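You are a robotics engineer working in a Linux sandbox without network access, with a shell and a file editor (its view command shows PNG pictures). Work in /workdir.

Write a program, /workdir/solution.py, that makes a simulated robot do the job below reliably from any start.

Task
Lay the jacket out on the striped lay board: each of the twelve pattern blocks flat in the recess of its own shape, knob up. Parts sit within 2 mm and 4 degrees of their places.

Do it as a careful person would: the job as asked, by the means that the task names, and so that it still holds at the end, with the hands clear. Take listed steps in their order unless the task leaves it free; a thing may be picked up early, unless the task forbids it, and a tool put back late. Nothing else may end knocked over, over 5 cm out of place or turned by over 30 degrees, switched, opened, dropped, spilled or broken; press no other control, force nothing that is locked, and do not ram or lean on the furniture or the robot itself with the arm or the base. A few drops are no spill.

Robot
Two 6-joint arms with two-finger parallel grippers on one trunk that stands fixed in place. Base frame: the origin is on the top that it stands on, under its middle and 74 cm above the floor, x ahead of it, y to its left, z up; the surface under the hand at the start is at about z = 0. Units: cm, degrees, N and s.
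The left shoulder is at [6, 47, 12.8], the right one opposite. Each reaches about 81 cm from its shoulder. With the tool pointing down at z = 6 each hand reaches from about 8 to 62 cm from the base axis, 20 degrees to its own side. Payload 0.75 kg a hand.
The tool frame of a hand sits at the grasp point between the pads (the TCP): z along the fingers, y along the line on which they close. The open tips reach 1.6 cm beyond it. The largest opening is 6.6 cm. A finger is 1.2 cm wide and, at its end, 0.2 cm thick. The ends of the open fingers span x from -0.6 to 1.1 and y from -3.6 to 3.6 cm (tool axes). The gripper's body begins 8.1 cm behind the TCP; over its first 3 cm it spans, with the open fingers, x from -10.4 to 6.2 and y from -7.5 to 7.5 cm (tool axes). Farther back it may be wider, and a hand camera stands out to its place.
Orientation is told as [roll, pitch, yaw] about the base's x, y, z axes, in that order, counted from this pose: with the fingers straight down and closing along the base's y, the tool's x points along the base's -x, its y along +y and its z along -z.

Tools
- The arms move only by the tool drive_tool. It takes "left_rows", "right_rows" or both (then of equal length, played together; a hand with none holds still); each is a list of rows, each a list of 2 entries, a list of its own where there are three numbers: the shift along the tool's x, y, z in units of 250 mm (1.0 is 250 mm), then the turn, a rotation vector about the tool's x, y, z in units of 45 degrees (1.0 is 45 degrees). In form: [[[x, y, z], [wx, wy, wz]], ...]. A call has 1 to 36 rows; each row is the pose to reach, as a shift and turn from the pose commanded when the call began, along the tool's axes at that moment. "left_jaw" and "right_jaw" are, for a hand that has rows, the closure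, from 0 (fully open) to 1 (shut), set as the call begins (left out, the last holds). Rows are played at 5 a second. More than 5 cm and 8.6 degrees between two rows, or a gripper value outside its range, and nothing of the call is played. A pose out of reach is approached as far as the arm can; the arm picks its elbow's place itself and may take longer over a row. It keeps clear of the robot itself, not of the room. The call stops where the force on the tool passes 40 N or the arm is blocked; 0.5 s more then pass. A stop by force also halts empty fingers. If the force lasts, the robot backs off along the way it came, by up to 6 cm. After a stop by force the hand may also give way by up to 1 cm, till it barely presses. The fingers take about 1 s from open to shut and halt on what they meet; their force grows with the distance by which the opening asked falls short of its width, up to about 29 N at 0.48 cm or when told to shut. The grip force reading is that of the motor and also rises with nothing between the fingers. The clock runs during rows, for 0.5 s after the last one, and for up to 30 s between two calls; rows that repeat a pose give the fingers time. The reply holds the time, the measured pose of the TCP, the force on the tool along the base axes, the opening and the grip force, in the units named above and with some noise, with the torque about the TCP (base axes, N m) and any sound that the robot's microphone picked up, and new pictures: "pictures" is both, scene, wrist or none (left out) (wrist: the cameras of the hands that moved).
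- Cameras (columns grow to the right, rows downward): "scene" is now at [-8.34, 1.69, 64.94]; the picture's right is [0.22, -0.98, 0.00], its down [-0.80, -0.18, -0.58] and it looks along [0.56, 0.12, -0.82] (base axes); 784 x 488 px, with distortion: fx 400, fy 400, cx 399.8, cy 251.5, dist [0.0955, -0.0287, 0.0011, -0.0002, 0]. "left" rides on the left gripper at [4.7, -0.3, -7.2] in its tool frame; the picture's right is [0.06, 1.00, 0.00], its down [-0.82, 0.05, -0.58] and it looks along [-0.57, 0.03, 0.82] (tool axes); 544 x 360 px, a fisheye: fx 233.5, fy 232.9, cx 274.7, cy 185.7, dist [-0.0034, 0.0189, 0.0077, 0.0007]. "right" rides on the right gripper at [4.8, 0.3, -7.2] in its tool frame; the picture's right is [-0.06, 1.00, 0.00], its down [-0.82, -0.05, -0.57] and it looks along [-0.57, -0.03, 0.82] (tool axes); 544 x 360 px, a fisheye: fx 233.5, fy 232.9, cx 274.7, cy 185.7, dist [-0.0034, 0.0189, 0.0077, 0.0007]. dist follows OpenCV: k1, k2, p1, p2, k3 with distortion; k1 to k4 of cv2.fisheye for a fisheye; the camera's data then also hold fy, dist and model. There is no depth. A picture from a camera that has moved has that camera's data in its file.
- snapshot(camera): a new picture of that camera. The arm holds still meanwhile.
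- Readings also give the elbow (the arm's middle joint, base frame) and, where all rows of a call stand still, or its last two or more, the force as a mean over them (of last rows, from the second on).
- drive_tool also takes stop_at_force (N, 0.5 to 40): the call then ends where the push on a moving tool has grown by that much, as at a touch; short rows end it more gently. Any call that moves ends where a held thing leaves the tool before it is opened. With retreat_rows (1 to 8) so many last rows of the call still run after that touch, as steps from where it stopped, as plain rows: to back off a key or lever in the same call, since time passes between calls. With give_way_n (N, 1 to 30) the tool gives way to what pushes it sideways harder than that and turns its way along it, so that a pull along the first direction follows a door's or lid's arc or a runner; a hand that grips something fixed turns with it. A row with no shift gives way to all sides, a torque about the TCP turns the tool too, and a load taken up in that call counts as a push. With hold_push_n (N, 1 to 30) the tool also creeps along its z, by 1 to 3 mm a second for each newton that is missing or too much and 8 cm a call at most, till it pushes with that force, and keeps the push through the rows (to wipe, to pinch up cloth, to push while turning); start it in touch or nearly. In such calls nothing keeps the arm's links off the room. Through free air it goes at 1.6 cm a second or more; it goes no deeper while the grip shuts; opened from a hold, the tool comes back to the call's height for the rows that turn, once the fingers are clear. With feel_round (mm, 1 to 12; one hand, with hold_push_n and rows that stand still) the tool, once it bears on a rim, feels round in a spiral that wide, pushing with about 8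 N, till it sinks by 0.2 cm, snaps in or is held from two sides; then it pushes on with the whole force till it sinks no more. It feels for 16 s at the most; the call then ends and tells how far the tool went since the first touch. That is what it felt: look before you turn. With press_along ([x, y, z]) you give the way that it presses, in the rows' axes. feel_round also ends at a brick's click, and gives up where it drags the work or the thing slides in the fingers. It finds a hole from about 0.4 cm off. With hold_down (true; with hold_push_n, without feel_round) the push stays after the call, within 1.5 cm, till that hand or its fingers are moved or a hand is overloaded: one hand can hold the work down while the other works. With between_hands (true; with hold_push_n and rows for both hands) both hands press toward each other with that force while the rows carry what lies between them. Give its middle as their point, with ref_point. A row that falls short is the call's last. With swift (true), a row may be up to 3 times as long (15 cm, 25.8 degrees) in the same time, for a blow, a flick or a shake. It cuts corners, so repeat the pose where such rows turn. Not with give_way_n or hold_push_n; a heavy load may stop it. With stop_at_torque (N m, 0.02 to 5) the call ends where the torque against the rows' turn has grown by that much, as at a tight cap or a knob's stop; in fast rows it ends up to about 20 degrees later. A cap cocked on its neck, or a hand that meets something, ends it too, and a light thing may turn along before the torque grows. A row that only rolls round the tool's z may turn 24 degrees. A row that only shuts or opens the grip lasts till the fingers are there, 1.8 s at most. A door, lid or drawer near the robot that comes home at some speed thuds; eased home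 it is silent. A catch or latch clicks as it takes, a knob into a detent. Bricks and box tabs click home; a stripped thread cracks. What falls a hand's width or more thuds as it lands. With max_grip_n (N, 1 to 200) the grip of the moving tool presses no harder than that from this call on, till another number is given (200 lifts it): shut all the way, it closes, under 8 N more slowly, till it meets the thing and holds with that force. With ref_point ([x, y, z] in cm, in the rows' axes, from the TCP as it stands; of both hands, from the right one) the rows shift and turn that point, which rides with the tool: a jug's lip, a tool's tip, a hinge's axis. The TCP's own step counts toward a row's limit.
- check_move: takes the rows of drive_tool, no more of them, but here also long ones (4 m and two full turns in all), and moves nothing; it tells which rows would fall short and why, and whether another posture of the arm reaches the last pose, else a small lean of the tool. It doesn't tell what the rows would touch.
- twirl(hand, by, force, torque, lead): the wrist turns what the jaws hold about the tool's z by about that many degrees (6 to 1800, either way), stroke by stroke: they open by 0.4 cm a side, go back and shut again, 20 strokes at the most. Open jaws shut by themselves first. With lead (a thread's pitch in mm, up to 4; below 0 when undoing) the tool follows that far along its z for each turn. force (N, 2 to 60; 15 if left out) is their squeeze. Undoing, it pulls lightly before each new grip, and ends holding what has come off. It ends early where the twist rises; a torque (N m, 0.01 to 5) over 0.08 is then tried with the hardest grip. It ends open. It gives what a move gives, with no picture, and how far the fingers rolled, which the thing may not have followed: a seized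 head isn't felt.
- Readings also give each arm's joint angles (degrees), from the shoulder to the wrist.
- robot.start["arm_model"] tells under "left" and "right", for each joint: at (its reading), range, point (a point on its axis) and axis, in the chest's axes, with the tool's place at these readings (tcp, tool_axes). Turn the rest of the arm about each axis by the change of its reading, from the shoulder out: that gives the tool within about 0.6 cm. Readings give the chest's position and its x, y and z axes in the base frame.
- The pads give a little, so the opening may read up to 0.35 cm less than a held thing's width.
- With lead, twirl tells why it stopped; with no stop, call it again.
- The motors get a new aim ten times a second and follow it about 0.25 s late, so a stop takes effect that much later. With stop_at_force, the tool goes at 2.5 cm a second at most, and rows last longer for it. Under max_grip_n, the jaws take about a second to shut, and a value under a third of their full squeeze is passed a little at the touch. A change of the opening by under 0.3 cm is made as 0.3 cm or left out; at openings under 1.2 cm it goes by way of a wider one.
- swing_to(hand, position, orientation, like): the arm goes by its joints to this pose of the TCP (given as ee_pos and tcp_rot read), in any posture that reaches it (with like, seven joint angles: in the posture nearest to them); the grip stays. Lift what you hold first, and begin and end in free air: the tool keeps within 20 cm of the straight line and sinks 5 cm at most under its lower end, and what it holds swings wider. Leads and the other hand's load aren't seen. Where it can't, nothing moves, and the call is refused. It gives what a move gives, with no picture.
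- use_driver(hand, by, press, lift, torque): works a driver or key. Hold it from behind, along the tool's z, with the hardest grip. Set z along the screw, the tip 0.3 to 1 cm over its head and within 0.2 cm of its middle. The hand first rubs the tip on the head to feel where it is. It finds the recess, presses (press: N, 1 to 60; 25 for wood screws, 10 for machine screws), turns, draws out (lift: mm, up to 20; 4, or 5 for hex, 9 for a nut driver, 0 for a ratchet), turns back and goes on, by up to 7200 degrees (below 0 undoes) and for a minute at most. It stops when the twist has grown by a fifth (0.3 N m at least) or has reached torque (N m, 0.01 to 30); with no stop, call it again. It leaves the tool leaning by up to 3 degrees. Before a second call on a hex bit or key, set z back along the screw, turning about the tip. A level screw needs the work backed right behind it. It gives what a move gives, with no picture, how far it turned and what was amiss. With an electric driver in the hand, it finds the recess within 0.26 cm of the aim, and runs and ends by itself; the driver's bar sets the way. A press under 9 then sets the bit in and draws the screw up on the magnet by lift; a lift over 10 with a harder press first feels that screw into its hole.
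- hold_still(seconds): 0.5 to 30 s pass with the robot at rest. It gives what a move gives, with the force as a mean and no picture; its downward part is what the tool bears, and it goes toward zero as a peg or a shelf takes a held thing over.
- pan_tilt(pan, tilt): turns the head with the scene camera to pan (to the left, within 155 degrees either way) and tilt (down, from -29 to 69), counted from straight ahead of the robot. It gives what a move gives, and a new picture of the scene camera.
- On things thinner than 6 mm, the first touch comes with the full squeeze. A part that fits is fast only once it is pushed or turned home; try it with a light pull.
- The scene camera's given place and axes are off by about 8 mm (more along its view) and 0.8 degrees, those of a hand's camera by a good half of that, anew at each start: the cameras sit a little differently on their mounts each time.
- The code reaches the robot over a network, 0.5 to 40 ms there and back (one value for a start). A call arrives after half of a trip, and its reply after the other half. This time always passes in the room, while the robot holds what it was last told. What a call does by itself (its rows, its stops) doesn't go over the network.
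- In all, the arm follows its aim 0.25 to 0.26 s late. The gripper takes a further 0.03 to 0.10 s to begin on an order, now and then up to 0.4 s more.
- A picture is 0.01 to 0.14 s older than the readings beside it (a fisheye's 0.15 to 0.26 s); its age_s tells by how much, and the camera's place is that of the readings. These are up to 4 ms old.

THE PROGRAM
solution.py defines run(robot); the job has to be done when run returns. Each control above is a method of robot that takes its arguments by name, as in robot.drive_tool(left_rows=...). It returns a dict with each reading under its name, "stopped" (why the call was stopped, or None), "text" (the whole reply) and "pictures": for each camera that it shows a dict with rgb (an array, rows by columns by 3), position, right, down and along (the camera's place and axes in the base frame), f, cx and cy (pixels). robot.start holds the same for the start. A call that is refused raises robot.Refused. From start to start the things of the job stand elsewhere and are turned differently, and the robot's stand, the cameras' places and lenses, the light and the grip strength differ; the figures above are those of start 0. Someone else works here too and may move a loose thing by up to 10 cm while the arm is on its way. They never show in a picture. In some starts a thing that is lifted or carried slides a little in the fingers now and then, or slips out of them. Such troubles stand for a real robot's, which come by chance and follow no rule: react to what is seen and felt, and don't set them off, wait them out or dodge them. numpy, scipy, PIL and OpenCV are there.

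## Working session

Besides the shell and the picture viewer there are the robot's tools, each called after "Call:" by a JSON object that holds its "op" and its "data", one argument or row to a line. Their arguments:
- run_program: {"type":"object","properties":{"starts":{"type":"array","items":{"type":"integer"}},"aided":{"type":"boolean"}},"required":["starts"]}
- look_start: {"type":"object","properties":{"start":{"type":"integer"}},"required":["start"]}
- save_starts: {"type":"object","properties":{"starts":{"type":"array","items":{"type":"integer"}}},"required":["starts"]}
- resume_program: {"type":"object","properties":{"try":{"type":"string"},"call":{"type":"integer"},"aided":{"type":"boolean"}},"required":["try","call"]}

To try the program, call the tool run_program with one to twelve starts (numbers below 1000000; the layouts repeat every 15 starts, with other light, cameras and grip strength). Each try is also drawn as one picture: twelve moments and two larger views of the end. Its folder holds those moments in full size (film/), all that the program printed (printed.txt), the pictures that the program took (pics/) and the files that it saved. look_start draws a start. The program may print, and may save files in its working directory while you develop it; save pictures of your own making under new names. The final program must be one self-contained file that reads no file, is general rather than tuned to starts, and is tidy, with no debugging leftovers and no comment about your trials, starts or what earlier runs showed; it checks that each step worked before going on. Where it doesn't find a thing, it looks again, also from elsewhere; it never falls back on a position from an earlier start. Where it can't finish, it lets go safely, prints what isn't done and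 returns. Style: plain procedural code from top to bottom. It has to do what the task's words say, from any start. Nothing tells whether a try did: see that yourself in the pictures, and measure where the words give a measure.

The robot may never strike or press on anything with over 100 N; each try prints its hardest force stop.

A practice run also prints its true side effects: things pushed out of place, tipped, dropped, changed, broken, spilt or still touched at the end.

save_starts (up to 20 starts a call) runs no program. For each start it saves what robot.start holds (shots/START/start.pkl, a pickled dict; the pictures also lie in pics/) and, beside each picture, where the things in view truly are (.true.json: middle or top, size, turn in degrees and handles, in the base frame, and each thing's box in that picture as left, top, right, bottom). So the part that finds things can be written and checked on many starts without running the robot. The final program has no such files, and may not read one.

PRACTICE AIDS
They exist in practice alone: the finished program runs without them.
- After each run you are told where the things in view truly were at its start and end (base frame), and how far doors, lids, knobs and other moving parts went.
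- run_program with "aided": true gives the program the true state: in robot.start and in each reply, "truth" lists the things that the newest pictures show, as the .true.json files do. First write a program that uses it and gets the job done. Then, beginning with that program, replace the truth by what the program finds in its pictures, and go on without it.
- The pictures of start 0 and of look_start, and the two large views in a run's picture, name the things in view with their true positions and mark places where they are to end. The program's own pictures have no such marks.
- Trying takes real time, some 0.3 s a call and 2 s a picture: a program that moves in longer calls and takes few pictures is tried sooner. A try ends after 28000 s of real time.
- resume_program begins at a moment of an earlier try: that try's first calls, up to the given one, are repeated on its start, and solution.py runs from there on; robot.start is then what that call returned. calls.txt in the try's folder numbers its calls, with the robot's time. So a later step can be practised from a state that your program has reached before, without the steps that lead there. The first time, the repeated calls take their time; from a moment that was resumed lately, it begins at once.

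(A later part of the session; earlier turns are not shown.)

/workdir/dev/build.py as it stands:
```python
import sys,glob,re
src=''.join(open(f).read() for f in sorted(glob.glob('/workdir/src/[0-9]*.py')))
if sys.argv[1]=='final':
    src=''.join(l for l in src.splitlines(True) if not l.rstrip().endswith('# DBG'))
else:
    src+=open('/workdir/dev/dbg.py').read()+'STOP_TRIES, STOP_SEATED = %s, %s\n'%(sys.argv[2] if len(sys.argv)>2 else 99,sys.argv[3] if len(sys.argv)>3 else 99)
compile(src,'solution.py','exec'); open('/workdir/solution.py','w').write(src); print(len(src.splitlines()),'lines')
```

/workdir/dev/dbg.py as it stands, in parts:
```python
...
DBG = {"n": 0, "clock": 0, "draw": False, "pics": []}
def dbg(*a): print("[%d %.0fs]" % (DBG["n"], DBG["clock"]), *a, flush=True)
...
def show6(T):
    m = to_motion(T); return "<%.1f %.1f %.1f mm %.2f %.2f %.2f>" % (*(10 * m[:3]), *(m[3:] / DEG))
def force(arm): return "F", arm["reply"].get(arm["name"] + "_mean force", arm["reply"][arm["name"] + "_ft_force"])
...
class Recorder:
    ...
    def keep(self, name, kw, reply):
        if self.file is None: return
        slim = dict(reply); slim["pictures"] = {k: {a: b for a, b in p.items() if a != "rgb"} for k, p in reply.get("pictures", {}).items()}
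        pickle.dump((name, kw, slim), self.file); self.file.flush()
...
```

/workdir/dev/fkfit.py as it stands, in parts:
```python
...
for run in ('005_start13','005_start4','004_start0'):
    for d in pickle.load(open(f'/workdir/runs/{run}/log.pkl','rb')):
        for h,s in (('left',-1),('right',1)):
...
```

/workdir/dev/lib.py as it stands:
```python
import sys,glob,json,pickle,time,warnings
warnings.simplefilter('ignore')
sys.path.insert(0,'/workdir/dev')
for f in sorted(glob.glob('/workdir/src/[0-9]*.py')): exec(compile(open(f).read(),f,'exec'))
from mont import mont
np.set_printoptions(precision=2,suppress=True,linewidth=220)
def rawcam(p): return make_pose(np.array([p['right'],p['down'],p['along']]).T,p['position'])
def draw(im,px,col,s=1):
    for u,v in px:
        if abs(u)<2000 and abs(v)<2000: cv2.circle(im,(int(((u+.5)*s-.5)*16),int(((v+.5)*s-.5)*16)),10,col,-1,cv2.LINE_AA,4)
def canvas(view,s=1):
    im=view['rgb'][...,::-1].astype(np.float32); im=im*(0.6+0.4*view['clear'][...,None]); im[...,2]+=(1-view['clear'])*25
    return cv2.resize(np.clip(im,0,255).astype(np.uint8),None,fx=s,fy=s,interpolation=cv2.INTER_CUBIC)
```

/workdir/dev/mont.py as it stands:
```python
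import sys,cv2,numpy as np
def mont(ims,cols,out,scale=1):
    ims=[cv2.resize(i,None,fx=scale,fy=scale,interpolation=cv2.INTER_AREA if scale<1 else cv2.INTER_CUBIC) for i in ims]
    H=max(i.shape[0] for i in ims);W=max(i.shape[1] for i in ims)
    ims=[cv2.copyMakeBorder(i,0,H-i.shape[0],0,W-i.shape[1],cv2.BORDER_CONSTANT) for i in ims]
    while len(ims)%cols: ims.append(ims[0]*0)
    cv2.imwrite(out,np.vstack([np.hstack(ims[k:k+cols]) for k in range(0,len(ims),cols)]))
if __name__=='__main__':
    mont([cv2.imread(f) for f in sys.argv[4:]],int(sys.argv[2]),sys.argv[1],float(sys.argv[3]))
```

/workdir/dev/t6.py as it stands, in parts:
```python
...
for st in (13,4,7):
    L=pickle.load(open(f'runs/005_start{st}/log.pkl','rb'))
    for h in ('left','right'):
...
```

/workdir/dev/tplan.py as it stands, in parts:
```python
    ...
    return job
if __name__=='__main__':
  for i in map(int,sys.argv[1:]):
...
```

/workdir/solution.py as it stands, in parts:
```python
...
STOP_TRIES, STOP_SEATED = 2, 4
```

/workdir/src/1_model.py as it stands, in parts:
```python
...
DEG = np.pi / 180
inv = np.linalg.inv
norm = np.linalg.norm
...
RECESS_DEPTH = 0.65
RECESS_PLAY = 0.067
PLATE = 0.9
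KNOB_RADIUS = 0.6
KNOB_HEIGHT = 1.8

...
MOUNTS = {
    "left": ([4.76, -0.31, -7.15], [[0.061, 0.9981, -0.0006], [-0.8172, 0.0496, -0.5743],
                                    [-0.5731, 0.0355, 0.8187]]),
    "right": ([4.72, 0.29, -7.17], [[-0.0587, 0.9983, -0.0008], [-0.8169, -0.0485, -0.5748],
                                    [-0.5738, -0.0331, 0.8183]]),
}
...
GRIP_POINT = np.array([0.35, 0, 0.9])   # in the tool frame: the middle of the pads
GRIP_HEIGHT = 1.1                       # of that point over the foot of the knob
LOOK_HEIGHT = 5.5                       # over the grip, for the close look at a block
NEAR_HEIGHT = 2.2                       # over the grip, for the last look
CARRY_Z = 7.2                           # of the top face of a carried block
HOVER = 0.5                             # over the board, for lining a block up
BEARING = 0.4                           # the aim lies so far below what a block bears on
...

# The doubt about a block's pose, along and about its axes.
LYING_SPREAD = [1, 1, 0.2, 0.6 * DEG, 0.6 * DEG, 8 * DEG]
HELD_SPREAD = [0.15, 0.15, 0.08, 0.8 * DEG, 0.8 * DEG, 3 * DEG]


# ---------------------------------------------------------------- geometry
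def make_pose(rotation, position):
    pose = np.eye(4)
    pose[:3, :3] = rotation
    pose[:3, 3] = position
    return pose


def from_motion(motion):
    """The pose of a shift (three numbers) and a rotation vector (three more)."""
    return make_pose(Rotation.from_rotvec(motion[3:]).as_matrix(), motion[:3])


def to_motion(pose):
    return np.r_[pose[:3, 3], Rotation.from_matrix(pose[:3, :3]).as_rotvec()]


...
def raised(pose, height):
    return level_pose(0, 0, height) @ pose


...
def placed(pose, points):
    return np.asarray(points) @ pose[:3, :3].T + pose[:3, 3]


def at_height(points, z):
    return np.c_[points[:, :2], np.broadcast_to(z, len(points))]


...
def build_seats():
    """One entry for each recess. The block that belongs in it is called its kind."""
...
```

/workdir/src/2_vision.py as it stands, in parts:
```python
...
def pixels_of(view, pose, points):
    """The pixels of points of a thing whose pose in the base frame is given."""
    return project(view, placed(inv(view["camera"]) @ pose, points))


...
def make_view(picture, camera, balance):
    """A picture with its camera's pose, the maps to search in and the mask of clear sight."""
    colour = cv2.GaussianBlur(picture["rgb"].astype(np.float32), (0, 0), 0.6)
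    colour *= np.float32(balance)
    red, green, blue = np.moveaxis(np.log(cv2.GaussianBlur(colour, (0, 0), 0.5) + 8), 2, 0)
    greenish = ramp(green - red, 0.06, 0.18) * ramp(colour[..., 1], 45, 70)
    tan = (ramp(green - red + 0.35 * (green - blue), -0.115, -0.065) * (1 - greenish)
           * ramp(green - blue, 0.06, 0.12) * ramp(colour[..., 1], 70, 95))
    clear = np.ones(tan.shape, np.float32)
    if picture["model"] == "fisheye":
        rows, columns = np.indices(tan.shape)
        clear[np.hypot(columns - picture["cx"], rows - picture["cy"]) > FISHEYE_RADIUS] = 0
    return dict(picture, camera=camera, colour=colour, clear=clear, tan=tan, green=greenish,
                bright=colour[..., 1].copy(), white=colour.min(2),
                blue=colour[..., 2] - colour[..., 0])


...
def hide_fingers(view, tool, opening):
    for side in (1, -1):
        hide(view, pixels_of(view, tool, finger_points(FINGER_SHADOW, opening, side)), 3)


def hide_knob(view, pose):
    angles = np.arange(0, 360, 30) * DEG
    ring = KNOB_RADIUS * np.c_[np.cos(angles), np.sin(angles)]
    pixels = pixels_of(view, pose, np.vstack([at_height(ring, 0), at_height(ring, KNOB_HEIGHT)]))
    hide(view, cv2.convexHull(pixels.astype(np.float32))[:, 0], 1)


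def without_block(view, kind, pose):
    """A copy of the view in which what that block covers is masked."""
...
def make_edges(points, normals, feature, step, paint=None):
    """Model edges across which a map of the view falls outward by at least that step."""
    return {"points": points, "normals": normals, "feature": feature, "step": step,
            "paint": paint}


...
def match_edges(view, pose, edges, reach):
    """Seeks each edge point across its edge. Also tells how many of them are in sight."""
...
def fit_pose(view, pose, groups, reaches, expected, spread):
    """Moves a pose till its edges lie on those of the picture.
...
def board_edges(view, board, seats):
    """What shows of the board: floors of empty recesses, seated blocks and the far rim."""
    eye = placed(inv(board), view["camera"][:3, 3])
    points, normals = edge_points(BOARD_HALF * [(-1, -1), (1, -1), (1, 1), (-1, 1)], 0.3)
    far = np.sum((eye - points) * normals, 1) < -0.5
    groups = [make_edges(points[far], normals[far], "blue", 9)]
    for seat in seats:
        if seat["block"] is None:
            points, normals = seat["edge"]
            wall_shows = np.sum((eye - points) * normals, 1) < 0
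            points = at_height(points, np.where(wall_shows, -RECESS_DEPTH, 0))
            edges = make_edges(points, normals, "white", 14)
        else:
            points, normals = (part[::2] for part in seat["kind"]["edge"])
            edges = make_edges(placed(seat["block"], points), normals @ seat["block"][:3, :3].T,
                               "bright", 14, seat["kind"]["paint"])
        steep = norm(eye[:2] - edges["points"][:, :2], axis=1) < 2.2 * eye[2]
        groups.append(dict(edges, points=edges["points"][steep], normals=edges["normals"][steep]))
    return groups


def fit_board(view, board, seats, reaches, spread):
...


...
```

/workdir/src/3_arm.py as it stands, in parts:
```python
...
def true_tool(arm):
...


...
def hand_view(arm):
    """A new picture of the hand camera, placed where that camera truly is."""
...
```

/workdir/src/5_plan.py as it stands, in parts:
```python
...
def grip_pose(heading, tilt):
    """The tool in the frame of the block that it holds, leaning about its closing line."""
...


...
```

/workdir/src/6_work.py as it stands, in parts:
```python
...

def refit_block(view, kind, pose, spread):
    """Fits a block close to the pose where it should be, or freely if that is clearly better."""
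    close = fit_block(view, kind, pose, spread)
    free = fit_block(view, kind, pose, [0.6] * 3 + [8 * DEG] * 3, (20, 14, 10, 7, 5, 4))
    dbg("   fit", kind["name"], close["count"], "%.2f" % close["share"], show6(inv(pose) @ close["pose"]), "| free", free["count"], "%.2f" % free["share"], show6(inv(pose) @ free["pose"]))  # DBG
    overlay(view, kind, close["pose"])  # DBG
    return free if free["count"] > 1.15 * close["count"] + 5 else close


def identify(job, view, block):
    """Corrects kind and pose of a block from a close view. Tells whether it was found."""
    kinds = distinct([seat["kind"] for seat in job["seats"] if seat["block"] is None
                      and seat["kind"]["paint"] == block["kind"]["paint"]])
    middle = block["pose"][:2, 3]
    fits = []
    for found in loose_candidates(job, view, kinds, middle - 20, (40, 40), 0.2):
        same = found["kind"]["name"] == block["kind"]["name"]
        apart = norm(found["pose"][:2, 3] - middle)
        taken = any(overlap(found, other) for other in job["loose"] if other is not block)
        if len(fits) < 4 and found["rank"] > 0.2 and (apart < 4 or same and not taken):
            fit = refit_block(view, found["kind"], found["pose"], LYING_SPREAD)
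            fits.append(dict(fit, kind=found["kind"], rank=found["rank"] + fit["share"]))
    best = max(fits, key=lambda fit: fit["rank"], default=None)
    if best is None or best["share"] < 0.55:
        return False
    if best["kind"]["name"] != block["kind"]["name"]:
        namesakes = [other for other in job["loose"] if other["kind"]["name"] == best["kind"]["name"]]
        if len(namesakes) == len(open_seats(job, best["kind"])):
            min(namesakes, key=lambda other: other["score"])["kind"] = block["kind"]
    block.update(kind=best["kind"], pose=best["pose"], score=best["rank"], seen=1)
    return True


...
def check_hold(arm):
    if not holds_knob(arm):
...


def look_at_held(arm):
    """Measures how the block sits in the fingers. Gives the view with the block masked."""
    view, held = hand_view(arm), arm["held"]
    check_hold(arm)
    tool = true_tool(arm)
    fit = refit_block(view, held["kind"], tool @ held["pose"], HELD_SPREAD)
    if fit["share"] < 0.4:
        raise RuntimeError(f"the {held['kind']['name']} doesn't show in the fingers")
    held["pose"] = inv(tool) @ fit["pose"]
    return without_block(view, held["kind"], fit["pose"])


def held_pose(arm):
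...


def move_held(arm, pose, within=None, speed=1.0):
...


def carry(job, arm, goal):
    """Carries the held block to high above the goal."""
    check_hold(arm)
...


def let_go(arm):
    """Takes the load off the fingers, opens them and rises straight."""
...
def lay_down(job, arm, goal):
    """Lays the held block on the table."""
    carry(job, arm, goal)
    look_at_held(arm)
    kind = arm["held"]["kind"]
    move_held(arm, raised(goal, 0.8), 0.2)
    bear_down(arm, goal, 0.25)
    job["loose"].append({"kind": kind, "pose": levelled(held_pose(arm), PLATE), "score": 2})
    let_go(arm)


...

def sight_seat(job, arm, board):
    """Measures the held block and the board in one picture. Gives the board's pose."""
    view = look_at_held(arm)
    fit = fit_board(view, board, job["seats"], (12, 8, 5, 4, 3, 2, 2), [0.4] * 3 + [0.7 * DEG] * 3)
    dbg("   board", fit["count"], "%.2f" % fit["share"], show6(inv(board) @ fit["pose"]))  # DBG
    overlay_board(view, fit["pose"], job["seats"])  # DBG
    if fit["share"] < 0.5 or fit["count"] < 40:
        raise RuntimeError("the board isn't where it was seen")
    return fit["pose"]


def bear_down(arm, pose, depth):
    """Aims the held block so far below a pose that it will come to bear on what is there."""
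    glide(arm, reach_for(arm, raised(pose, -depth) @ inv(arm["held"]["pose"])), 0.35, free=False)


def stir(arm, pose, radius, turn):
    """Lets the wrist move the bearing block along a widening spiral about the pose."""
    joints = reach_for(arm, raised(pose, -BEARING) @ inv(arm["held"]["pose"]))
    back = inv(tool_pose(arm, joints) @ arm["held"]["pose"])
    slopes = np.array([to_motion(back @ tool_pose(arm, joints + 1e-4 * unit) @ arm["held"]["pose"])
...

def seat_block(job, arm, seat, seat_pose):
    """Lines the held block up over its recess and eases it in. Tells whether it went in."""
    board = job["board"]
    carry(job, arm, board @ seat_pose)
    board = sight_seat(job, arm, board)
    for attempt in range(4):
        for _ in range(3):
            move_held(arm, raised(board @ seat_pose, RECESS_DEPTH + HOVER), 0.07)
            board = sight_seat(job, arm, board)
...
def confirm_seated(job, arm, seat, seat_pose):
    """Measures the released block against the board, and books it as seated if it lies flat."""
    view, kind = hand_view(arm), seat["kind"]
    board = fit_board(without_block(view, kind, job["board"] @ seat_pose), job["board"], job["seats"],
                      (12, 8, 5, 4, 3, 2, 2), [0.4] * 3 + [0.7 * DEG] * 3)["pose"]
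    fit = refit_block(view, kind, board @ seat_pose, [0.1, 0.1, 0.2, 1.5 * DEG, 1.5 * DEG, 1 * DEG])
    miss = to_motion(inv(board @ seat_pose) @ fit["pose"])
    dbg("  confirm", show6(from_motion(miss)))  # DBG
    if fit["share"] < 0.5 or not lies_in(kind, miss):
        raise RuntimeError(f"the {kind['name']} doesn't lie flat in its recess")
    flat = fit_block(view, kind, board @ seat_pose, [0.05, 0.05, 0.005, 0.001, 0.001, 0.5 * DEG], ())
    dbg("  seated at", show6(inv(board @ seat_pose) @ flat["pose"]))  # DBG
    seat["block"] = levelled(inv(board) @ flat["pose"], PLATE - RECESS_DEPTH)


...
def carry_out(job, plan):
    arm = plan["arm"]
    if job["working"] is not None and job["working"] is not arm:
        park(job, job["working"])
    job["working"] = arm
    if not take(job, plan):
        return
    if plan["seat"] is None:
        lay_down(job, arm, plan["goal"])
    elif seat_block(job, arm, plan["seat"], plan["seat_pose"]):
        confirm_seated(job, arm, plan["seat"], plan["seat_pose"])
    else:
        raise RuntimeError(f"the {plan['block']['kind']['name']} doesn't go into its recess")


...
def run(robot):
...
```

View /workdir/v/a.png

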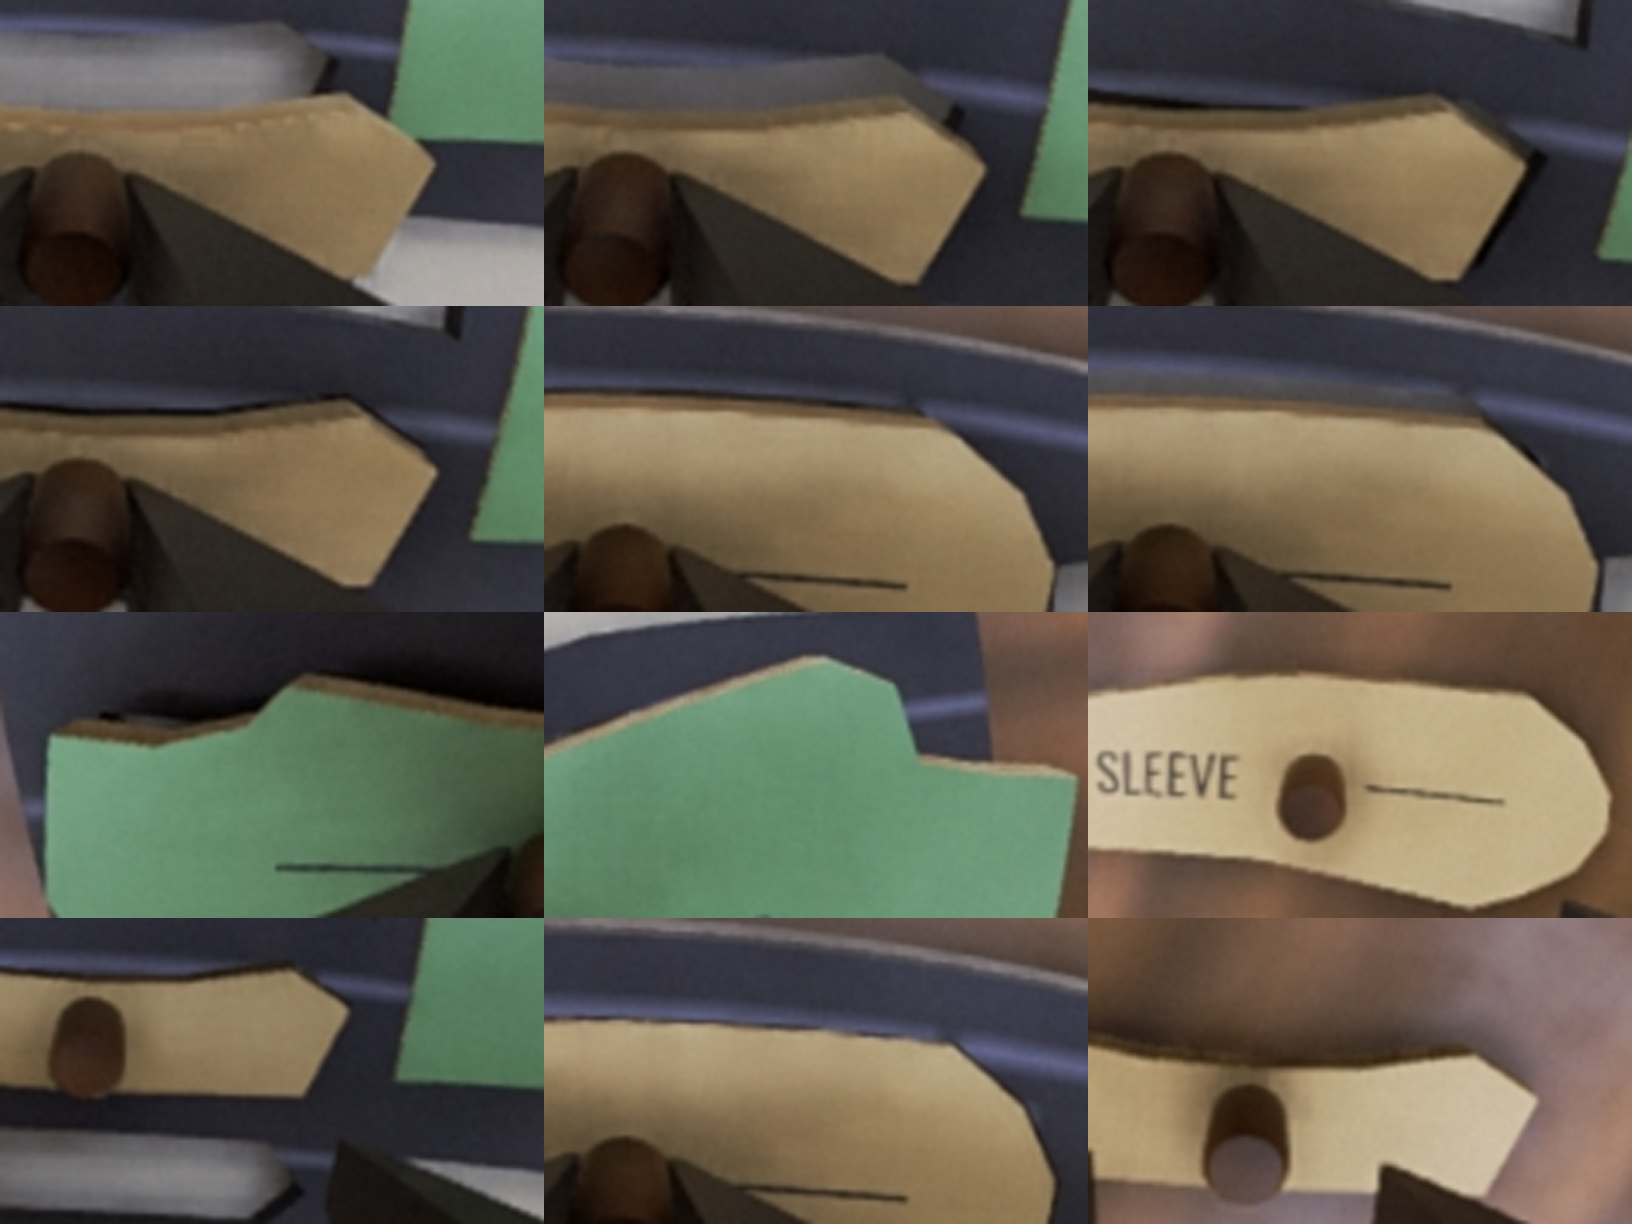

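```bash
cd /workdir && python3 - <<'E'
s=open('src/2_vision.py').read()
s=s.replace('''                bright=colour[..., 1].copy(), white=colour.min(2),
                blue=colour[..., 2] - colour[..., 0])''','''                bright=colour[..., 1].copy(), white=colour.min(2), warmth=green - blue,
                blue=colour[..., 2] - colour[..., 0], yellow=colour[..., 1] - colour[..., 2],
                greenness=colour @ np.float32([-0.8, 1, -0.15]))''')
open('src/2_vision.py','w').write(s)
E
cat > dev/t7.py <<'E'
exec(open('/workdir/dev/lib.py').read())
seats=build_seats()
def load(n):
    p=json.load(open(f'runs/007_start0/pics/{n}_left.json')); p['rgb']=cv2.imread(f'runs/007_start0/pics/{n}_left.png')[...,::-1].copy(); return p
place,axes=MOUNTS['left']; M=make_pose(Rotation.from_matrix(np.transpose(axes)).as_matrix(),place); M=inv(from_motion(np.r_[-.02,-.52,.18,np.radians([.51,-.26,-.09])]))@M
for n,k,hd in (('062',2,-90),('064',2,-90),('178',1,66),('184',1,66)):
    v=make_view(load(n),M,[.98,1,1.01]); hide_fingers(v,np.eye(4),1.11); kind=seats[k]['kind']; T=inv(grip_pose(hd*DEG,0)); hide_knob(v,T)
    top=make_edges(*kind['edge'],'greenness',8)
    f=fit_pose(v,T,[top],(10,8,6,4,3,2,2),T,[.3,.3,.3,.005,.005,.1]); T1=f['pose']
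    P,N=kind['edge']; eye=placed(inv(T1),M[:3,3]); vis=np.sum((eye-P)*N,1)/eye[2]>.15; out=[]
    for t in (.5,.6,.7,.8,.9):
        e=make_edges(at_height(P[vis],-t),N[vis],'yellow',6); pts_,tg,ac,ns=match_edges(v,T1,e,3)
        out.append('%.2f'%np.median(np.sum((tg-pixels_of(v,T1,pts_))*ac,1)))
    print(n,f['count'],'%.2f'%f['share'],to_motion(inv(T)@T1)*[10,10,10,57,57,57],out,len(pts_))
E
python3 dev/t7.py; cat dev/knob.py | head -30
```

```text
062 141 1.00 [ 0.1  -0.32  0.3   0.01  0.02  0.01] ['1.64', '1.08', '0.57', '0.02', '-0.53'] 92
064 141 1.00 [ 0.03 -0.26  0.46  0.03 -0.03  0.03] ['2.33', '1.76', '1.18', '0.63', '0.09'] 92
178 163 0.98 [ 0.09  0.42 -0.07 -0.19  0.    0.14] ['1.42', '0.97', '0.67', '0.27', '0.09'] 7
184 158 0.95 [ 0.12  0.37  0.09 -0.13 -0.02  0.13] ['1.59', '1.24', '0.88', '0.68', '0.37'] 8
import sys,json,warnings; sys.path.insert(0,'/workdir/dev'); warnings.simplefilter('ignore')
from base import *
from vis import *
from mont import mont
from scipy.optimize import least_squares
np.set_printoptions(precision=2,suppress=True,linewidth=220)
SHP,REC,DEPTH=pickle.load(open('/workdir/dev/pm.pkl','rb')); V=[v for v in pickle.load(open('/workdir/dev/km.pkl','rb')) if v['sc']>.6]
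def offset(p,c):
    t=np.roll(p,-1,0)-p; t/=np.linalg.norm(t,axis=1,keepdims=True); n=np.c_[t[:,1],-t[:,0]]; m=np.roll(n,1,0)
    return p+c*(n+m)/(1+np.sum(n*m,1))[:,None]
def centroid(p):
    q=np.roll(p,-1,0); c=p[:,0]*q[:,1]-p[:,1]*q[:,0]; return ((p+q)*c[:,None]).sum(0)/3/c.sum()
BL={k:offset(p,-0.067) for k,p in SHP.items()}; K=list(BL)
a=np.linspace(0,2*np.pi,36,endpoint=False); N=np.c_[np.cos(a),np.sin(a),0*a]
def sil(v,x):
    j=K.index(v['k']); c=(centroid(BL[v['k']])+x[3+2*j:5+2*j])*[v['m'],1]; e=inv(v['T'])[:3,3]
    far=(N[:,:2]@(e[:2]-c))<x[0]
    return np.c_[c+N[:,:2]*np.where(far,x[2],x[0])[:,None],far*x[1]]
x=np.r_[.65,1.9,.65,np.zeros(14)]
for reach in (8,5,3,2):
    for v in V:
        P=sil(v,x); uv,n=img_normals(v['pic'],v['T'],P,N); off,o=find_edges(-v['G'],v['ok'],uv,n,reach,25); v['t'],v['n'],v['o']=uv+off[:,None]*n,n,o
    f=lambda x:np.concatenate([np.sum((v['t']-project(v['pic'],app(v['T'],sil(v,x))))*v['n'],1)[v['o']] for v in V])
    s=least_squares(f,x,loss='cauchy',f_scale=.5); x=s.x; print(x,np.median(np.abs(s.fun)))
ims=[]
for v in V:
    if (v['i'],)==(2,) or v['i'] in (11,3):
        pic,T=v['pic'],v['T']; u=project(pic,app(T,sil(v,x))); c=u.mean(0).astype(int)
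        if c[1]<40: continue
        im=cv2.resize(np.clip(pic['rgb'][c[1]-40:c[1]+40,c[0]-40:c[0]+40,::-1]*1.3,0,255).astype(np.uint8),None,fx=4,fy=4,interpolation=cv2.INTER_CUBIC)
```

```bash
cd /workdir && cat > dev/ed.py <<'E'
def sub(f,*pairs):
    p='/workdir/src/'+f if not f.startswith('/') else f; s=open(p).read()
    for a,b in zip(pairs[::2],pairs[1::2]):
        assert s.count(a)==1,(s.count(a),a)
        s=s.replace(a,b)
    open(p,'w').write(s)
def func(f,name,new):
    import re
    p='/workdir/src/'+f; s=open(p).read(); a=s.index('def %s('%name)
    m=re.search(r'\n\n\n(def |# ---)',s[a:]); b=a+m.start()+1 if m else len(s)
    open(p,'w').write(s[:a]+new.lstrip('\n')+s[b:] if new.strip() else s[:a]+s[b+2:])
E
python3 - <<'E'
import sys; sys.path.insert(0,'dev')
from ed import *
sub('1_model.py','PLATE = 0.9','PLATE = 0.75','KNOB_HEIGHT = 1.8','KNOB_HEIGHT = 1.95','CARRY_Z = 7.2 ','CARRY_Z = 6.7 ','GRIP_HEIGHT = 1.1 ','GRIP_HEIGHT = 1.15')
func('2_vision.py','fit_block','''
def top_edges(kind, points, normals):
    """The edges of a block's painted top."""
    feature = "bright" if kind["paint"] == "tan" else "greenness"
    return make_edges(points, normals, feature, 9, kind["paint"])


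def fit_block(view, kind, pose, spread, reaches=(8, 6, 4), lifted=False):
    """Fits a block, first roughly to its colour and then to its sharp edges.

    The wooden side of a lifted block looks much like a tan top, so such a block is fitted
    by its whole silhouette against the board.
    """
    view = dict(view, clear=view["clear"].copy())
    hide_knob(view, pose)
    points, normals = kind["edge"]
    if lifted and kind["paint"] == "tan":
        side_shows = np.sum((placed(inv(pose), view["camera"][:3, 3]) - points) * normals, 1) > 0
        points = at_height(points, -PLATE * side_shows)
        rough = make_edges(points, normals, "warmth", 0.1)
        sharp = make_edges(points, normals, "yellow", 7)
    else:
        rough = make_edges(points, normals, kind["paint"], 0.25)
        sharp = top_edges(kind, points, normals)
    start = fit_pose(view, pose, [rough], reaches, pose, spread)["pose"] if reaches else pose
    return fit_pose(view, start, [sharp], (3, 2, 2), pose, spread)
''')
sub('2_vision.py','''            edges = make_edges(placed(seat["block"], points), normals @ seat["block"][:3, :3].T,
                               "bright", 14, seat["kind"]["paint"])''','''            edges = top_edges(seat["kind"], placed(seat["block"], points),
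                              normals @ seat["block"][:3, :3].T)''')
func('6_work.py','refit_block','''
def refit_block(view, kind, pose, spread, lifted=False):
    """Fits a block close to the pose where it should be, or freely if that is clearly better."""
    close = fit_block(view, kind, pose, spread, lifted=lifted)
    dbg("   fit", kind["name"], close["count"], "%.2f" % close["share"], show6(inv(pose) @ close["pose"]))  # DBG
    overlay(view, kind, close["pose"])  # DBG
    if close["share"] > 0.85:
        return close
    free = fit_block(view, kind, pose, [0.6] * 3 + [8 * DEG] * 3, (20, 14, 10, 7, 5, 4), lifted)
    dbg("      free", free["count"], "%.2f" % free["share"], show6(inv(pose) @ free["pose"]))  # DBG
    return free if free["share"] > max(0.55, close["share"] + 0.12) else close
''')
sub('6_work.py','''        if len(fits) < 4 and found["rank"] > 0.2 and (apart < 4 or same and not taken):
            fit = refit_block(view, found["kind"], found["pose"], LYING_SPREAD)
            fits.append(dict(fit, kind=found["kind"], rank=found["rank"] + fit["share"]))
''','''        if found["rank"] > 0.2 and (apart < 4 or same and not taken):
            fit = refit_block(view, found["kind"], found["pose"], LYING_SPREAD)
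            fits.append(dict(fit, kind=found["kind"], rank=found["rank"] + fit["share"]))
            if len(fits) == 4 or fit["share"] > 0.95:
                break
''')
func('6_work.py','look_at_held','')
func('6_work.py','sight_seat','''
def sight_seat(job, arm, board):
    """Measures the held block and the board in one picture.

    Gives the board's pose, and whether the block showed well enough to be measured.
    """
    view, held, tool = hand_view(arm), arm["held"], true_tool(arm)
    check_hold(arm)
    fit = refit_block(view, held["kind"], tool @ held["pose"], HELD_SPREAD, lifted=True)
    measured = fit["share"] > 0.55
    if measured:
        held["pose"] = inv(tool) @ fit["pose"]
    view = without_block(view, held["kind"], tool @ held["pose"])
    fit = fit_board(view, board, job["seats"], (12, 8, 5, 4, 3, 2, 2), BOARD_SPREAD)
    dbg("   board", fit["count"], "%.2f" % fit["share"], show6(inv(board) @ fit["pose"]))  # DBG
    overlay_board(view, fit["pose"], job["seats"])  # DBG
    if fit["share"] < 0.4 or fit["count"] < 40:
        raise RuntimeError("the board isn't where it was seen")
    return fit["pose"], measured
''')
func('6_work.py','seat_block','''
def ease_in(arm, goal):
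    """Lowers the lined-up block, stirs it if it comes to bear on the rim, and presses it home."""
    on_top = raised(goal, RECESS_DEPTH)
    move_held(arm, raised(on_top, 0.2), 0.06, speed=0.35)
    dbg("  low miss", show6(inv(goal) @ held_pose(arm)))  # DBG
    bear_down(arm, on_top, BEARING)
    dbg("  bearing", show6(inv(goal) @ held_pose(arm)), force(arm))  # DBG
    for radius, turn in ((0.2, 0.4), (0.35, 1.0), (None, None)):
        if height_over(arm, on_top) < -0.2:
            bear_down(arm, goal, BEARING)
            dbg("  pressed", show6(inv(goal) @ held_pose(arm)), force(arm))  # DBG
            if height_over(arm, goal) < 0.15:
                return True
        if radius:
            stir(arm, on_top, radius, turn * DEG)
            dbg("  stirred", show6(inv(goal) @ held_pose(arm)), force(arm))  # DBG
    return False


def height_over(arm, pose):
    return (inv(pose) @ held_pose(arm))[2, 3]


def seat_block(job, arm, seat_pose):
    """Lines the held block up over its recess and eases it in. Tells whether it went in."""
    carry(job, arm, job["board"] @ seat_pose)
    board, _ = sight_seat(job, arm, job["board"])
    for _ in range(4):
        for _ in range(3):
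            move_held(arm, raised(board @ seat_pose, RECESS_DEPTH + HOVER), 0.08)
            board, measured = sight_seat(job, arm, board)
            miss = to_motion(inv(board @ seat_pose) @ held_pose(arm))
            dbg("  hover miss", measured, show6(inv(board @ seat_pose) @ held_pose(arm)))  # DBG
            if measured and norm(miss[:2]) < 0.2 and norm(miss[3:]) < 1.5 * DEG:
                break
        if not measured:
            return False
        if ease_in(arm, board @ seat_pose):
            let_go(arm)
            return True
    return False
''')
sub('6_work.py','''    look_at_held(arm)
    kind = arm["held"]["kind"]
''','''    kind = arm["held"]["kind"]
''','''seat_block(job, arm, plan["seat"], plan["seat_pose"]):
        confirm''','''seat_block(job, arm, plan["seat_pose"]):
        confirm''','''(12, 8, 5, 4, 3, 2, 2), [0.4] * 3 + [0.7 * DEG] * 3)["pose"]''','''(12, 8, 5, 4, 3, 2, 2), BOARD_SPREAD)["pose"]''')
sub('1_model.py','''HELD_SPREAD = [0.15, 0.15, 0.08, 0.8 * DEG, 0.8 * DEG, 3 * DEG]
''','''HELD_SPREAD = [0.15, 0.15, 0.08, 0.8 * DEG, 0.8 * DEG, 3 * DEG]
BOARD_SPREAD = [0.4, 0.4, 0.3, 0.5 * DEG, 0.5 * DEG, 0.7 * DEG]
''','''# The doubt about a block's pose, along and about its axes.''','''# The doubt about a pose, along and about the thing's own axes.''')
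E
cat > dev/replay.py <<'E'
# python3 dev/replay.py run [first last] : replays the recorded replies; draws overlays for calls first..last
import sys,os
exec(open('/workdir/dev/lib.py').read()) if not os.environ.get('OWN') else (exec(open('/workdir/dev/lib.py').read()))
exec(open('/workdir/dev/dbg.py').read()); STOP_TRIES=STOP_SEATED=99
def load_log(run):
    d=f'/workdir/runs/{run}' if os.path.isdir(f'/workdir/runs/{run}') else glob.glob(f'/workdir/runs/{run}*')[0]; f=open(d+'/log.pkl','rb'); L=[]
    while True:
        try: L.append(pickle.load(f))
        except EOFError: break
    files={c:sorted(glob.glob(f'{d}/pics/*_{c}.png'),key=lambda p:int(os.path.basename(p).split('_')[0])) for c in ('scene','left','right')}
    for n,kw,r in L:
        for c,p in r['pictures'].items(): p['file']=files[c].pop(0)
    return L
def full(r):
    return dict(r,pictures={c:dict(p,rgb=cv2.imread(p['file'])[...,::-1].copy()) for c,p in r['pictures'].items()})
class Done(BaseException): pass
class Replay:
    replay=True; Refused=KeyError
    def __init__(s,L,last): s.L=L; s.k=0; s.start=full(L[0][2]); s.last=last
    def __getattr__(s,name):
        def call(**kw):
            s.k+=1
            if s.k>=len(s.L) or s.k>s.last: raise Done
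            n,k0,r=s.L[s.k]
            if n!=name or set(k0)!=set(kw): print('DIVERGED at',s.k,n,list(k0),name,list(kw)); raise Done
            return full(r)
        return call
IMS=[]
def overlay(view,kind,pose):
    if FIRST<=DBG['n']:
        im=canvas(view,2); draw(im,pixels_of(view,pose,kind['edge'][0]),(0,0,255),2); cv2.putText(im,str(DBG['n']),(5,30),0,1,(255,255,255),2); IMS.append(im)
def overlay_board(view,pose,seats):
    if FIRST<=DBG['n']:
        im=canvas(view,2)
        for e in board_edges(view,pose,seats):
            if len(e['points']):
                draw(im,pixels_of(view,pose,e['points']),(0,0,255),2); P,tg,ac,ns=match_edges(view,pose,e,2); draw(im,tg[np.abs(np.sum((tg-pixels_of(view,pose,P))*ac,1))<.8],(0,255,0),2)
        cv2.putText(im,str(DBG['n']),(5,30),0,1,(255,255,255),2); IMS.append(im)
if __name__=='__main__':
    FIRST,LAST=(int(sys.argv[2]),int(sys.argv[3])) if len(sys.argv)>2 else (10**6,10**6)
    try: run(Replay(load_log(sys.argv[1]),LAST))
    except Done: pass
    if IMS: mont(IMS[:6],2,'/workdir/v/a.png',.75)
E
python3 dev/build.py dev 5
```

```text
1431 lines
```

Call:
{"op": "run_program", "data": {
  "starts": [0]
}}

```text
start 0: the program ran to its end; ended at 915 s after 454 calls; force stops 0; side effects: none; picture: runs/008_start0/film.png
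truly, at the start (base frame, cm): lay board middle [27.0, 2.1, 1.2], turned -93.0 degrees; forepart block middle [29.1, -28.5, 1.4], turned 146.0 degrees; backpart block middle [52.4, 21.1, 1.4], turned -90.0 degrees; backpart block middle [43.5, -31.5, 1.4], turned 90.0 degrees; forepart block middle [17.3, 33.5, 1.4], turned 91.0 degrees; sleeve block middle [37.5, 32.2, 1.4], turned 14.0 degrees; undersleeve block middle [62.5, -36.5, 1.4], turned -154.0 degrees; collar block middle [58.7, 37.5, 1.4], turned 27.0 degrees; belt block middle [54.5, 7.7, 1.4], turned 174.0 degrees; undersleeve block middle [65.1, 23.7, 1.4], turned 166.0 degrees; sleeve block middle [65.0, -18.0, 1.4], turned 1.0 degrees; pocket block middle [53.1, -13.8, 1.4], turned 100.0 degrees; pocket block middle [69.7, 16.0, 1.4], turned 176.0 degrees
truly, at the end (base frame, cm): lay board middle [27.0, 2.1, 1.2], turned -93.0 degrees; forepart block middle [18.2, 12.6, 3.0], turned -93.0 degrees; backpart block middle [24.5, 12.3, 3.0], turned 87.0 degrees; backpart block middle [30.7, 12.0, 3.0], turned -93.0 degrees; forepart block middle [36.4, 11.7, 3.5], turned 83.0 degrees; sleeve block middle [16.5, -2.2, 3.0], turned 86.0 degrees; undersleeve block middle [21.4, -1.8, 3.0], turned -93.0 degrees; collar block middle [25.2, -1.3, 3.0], turned -93.0 degrees; belt block middle [28.6, -1.2, 3.0], turned 86.0 degrees; undersleeve block middle [32.2, -2.4, 3.0], turned 87.0 degrees; sleeve block middle [36.9, -3.5, 3.0], turned -93.0 degrees; pocket block middle [29.8, -12.9, 3.0], turned 86.0 degrees; pocket block middle [22.6, -12.5, 3.0], turned -94.0 degrees
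 0.05 0.02>
[399 800s]   hover miss True <0.6 -0.6 11.3 mm 0.15 0.14 0.15>
[403 805s]   low miss <1.8 -0.2 7.9 mm -0.07 -0.52 0.02>
[404 806s]   bearing <0.1 0.1 1.4 mm -0.09 -0.02 -0.34> ('F', [0.4, 0.6, 2.0])
[405 808s]   pressed <0.1 0.4 0.2 mm 0.02 -0.01 -0.08> ('F', [-0.5, -1.3, 8.6])
[410 815s]    fit tan backpart 192 1.00 <-0.7 0.3 -0.3 mm -0.50 0.33 0.14>
[410 815s]   confirm <-0.7 0.3 -0.3 mm -0.50 0.33 0.14>
[410 815s]   seated at <-0.6 0.1 -0.0 mm -0.01 0.01 -0.03>
[410 815s] PLAN tan pocket left tilt 48 heading 150 shift (68.75 16.25 0.75 yaw 176.0 tilt 0.0) -> (47.00 -15.00 0.75 yaw 145.6 tilt 0.0)
[414 830s]    fit tan pocket 78 0.96 <1.1 -1.2 -1.9 mm 0.07 0.10 -0.08>
[414 830s]   look tan pocket (69.45 16.32 0.56 yaw -4.1 tilt 0.1) moved <-7.0 -1.2 -1.9 mm -0.15 0.12 179.92>
[414 830s] PLAN tan pocket left tilt 48 heading -30 shift (69.45 16.32 0.56 yaw -4.1 tilt 0.1) -> (47.00 -15.00 0.75 yaw -34.8 tilt 0.0)
[416 832s]    fit tan pocket 72 1.00 <1.8 -1.9 -1.9 mm 0.13 0.12 -0.25>
[416 832s]   look tan pocket (69.42 16.32 0.56 yaw -4.3 tilt 0.2) moved <-0.4 -0.0 0.0 mm 0.06 0.02 -0.17>
[418 835s]    fit tan pocket 80 0.98 <-0.1 -0.3 -0.2 mm 0.21 0.08 -0.13>
[419 837s]   at grip <0.2 -0.8 -0.0 mm 0.27 0.05 0.24>
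[421 842s]   lifted 1.11 29.0
[428 857s] PLAN tan pocket right tilt 0 heading 90 seat (47.18 -15.07 0.75 yaw -34.8 tilt 0.0) -> (22.56 -12.35 2.40 yaw 86.9 tilt 0.0)
[431 870s]    fit tan pocket 93 1.00 <-0.7 -0.1 0.7 mm -0.07 -0.01 1.50>
[431 870s]   look tan pocket (47.32 -15.04 0.82 yaw -34.5 tilt 0.1) moved <1.0 1.0 0.7 mm -0.07 -0.01 0.26>
[433 873s]    fit tan pocket 85 1.00 <0.0 -0.2 -0.1 mm 0.03 -0.01 0.12>
[434 875s]   at grip <-0.4 -0.6 -0.0 mm 0.30 0.07 -0.03>
[436 879s]   lifted 1.11 29.1
[438 886s]    fit tan pocket 48 1.00 <0.1 0.3 0.0 mm -0.01 0.09 -6.20>
[438 886s]    board 386 0.96 <0.1 0.0 0.0 mm 0.08 -0.13 -0.19>
[441 890s]    fit tan pocket 48 1.00 <0.0 -0.2 0.1 mm -0.00 0.03 -0.29>
[441 890s]    board 201 0.91 <-0.0 -0.1 -0.1 mm -0.08 0.03 0.11>
[441 890s]   hover miss True <0.2 0.1 11.5 mm 0.16 0.19 -0.01>
[445 895s]   low miss <-0.4 0.0 8.5 mm -0.02 0.07 -0.08>
[446 897s]   bearing <-0.4 -0.0 2.7 mm -0.14 -0.17 -0.05> ('F', [-0.6, 0.1, 3.0])
[447 898s]   pressed <-0.3 -0.0 -0.5 mm -0.15 -0.23 -0.07> ('F', [-0.9, -2.2, 12.1])
[452 906s]    fit tan pocket 93 1.00 <-0.1 0.0 -1.1 mm -0.13 0.02 -0.22>
[452 906s]   confirm <-0.1 0.0 -1.1 mm -0.13 0.02 -0.22>
[452 906s]   seated at <-0.0 -0.2 -0.0 mm -0.00 -0.00 -0.09>
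```

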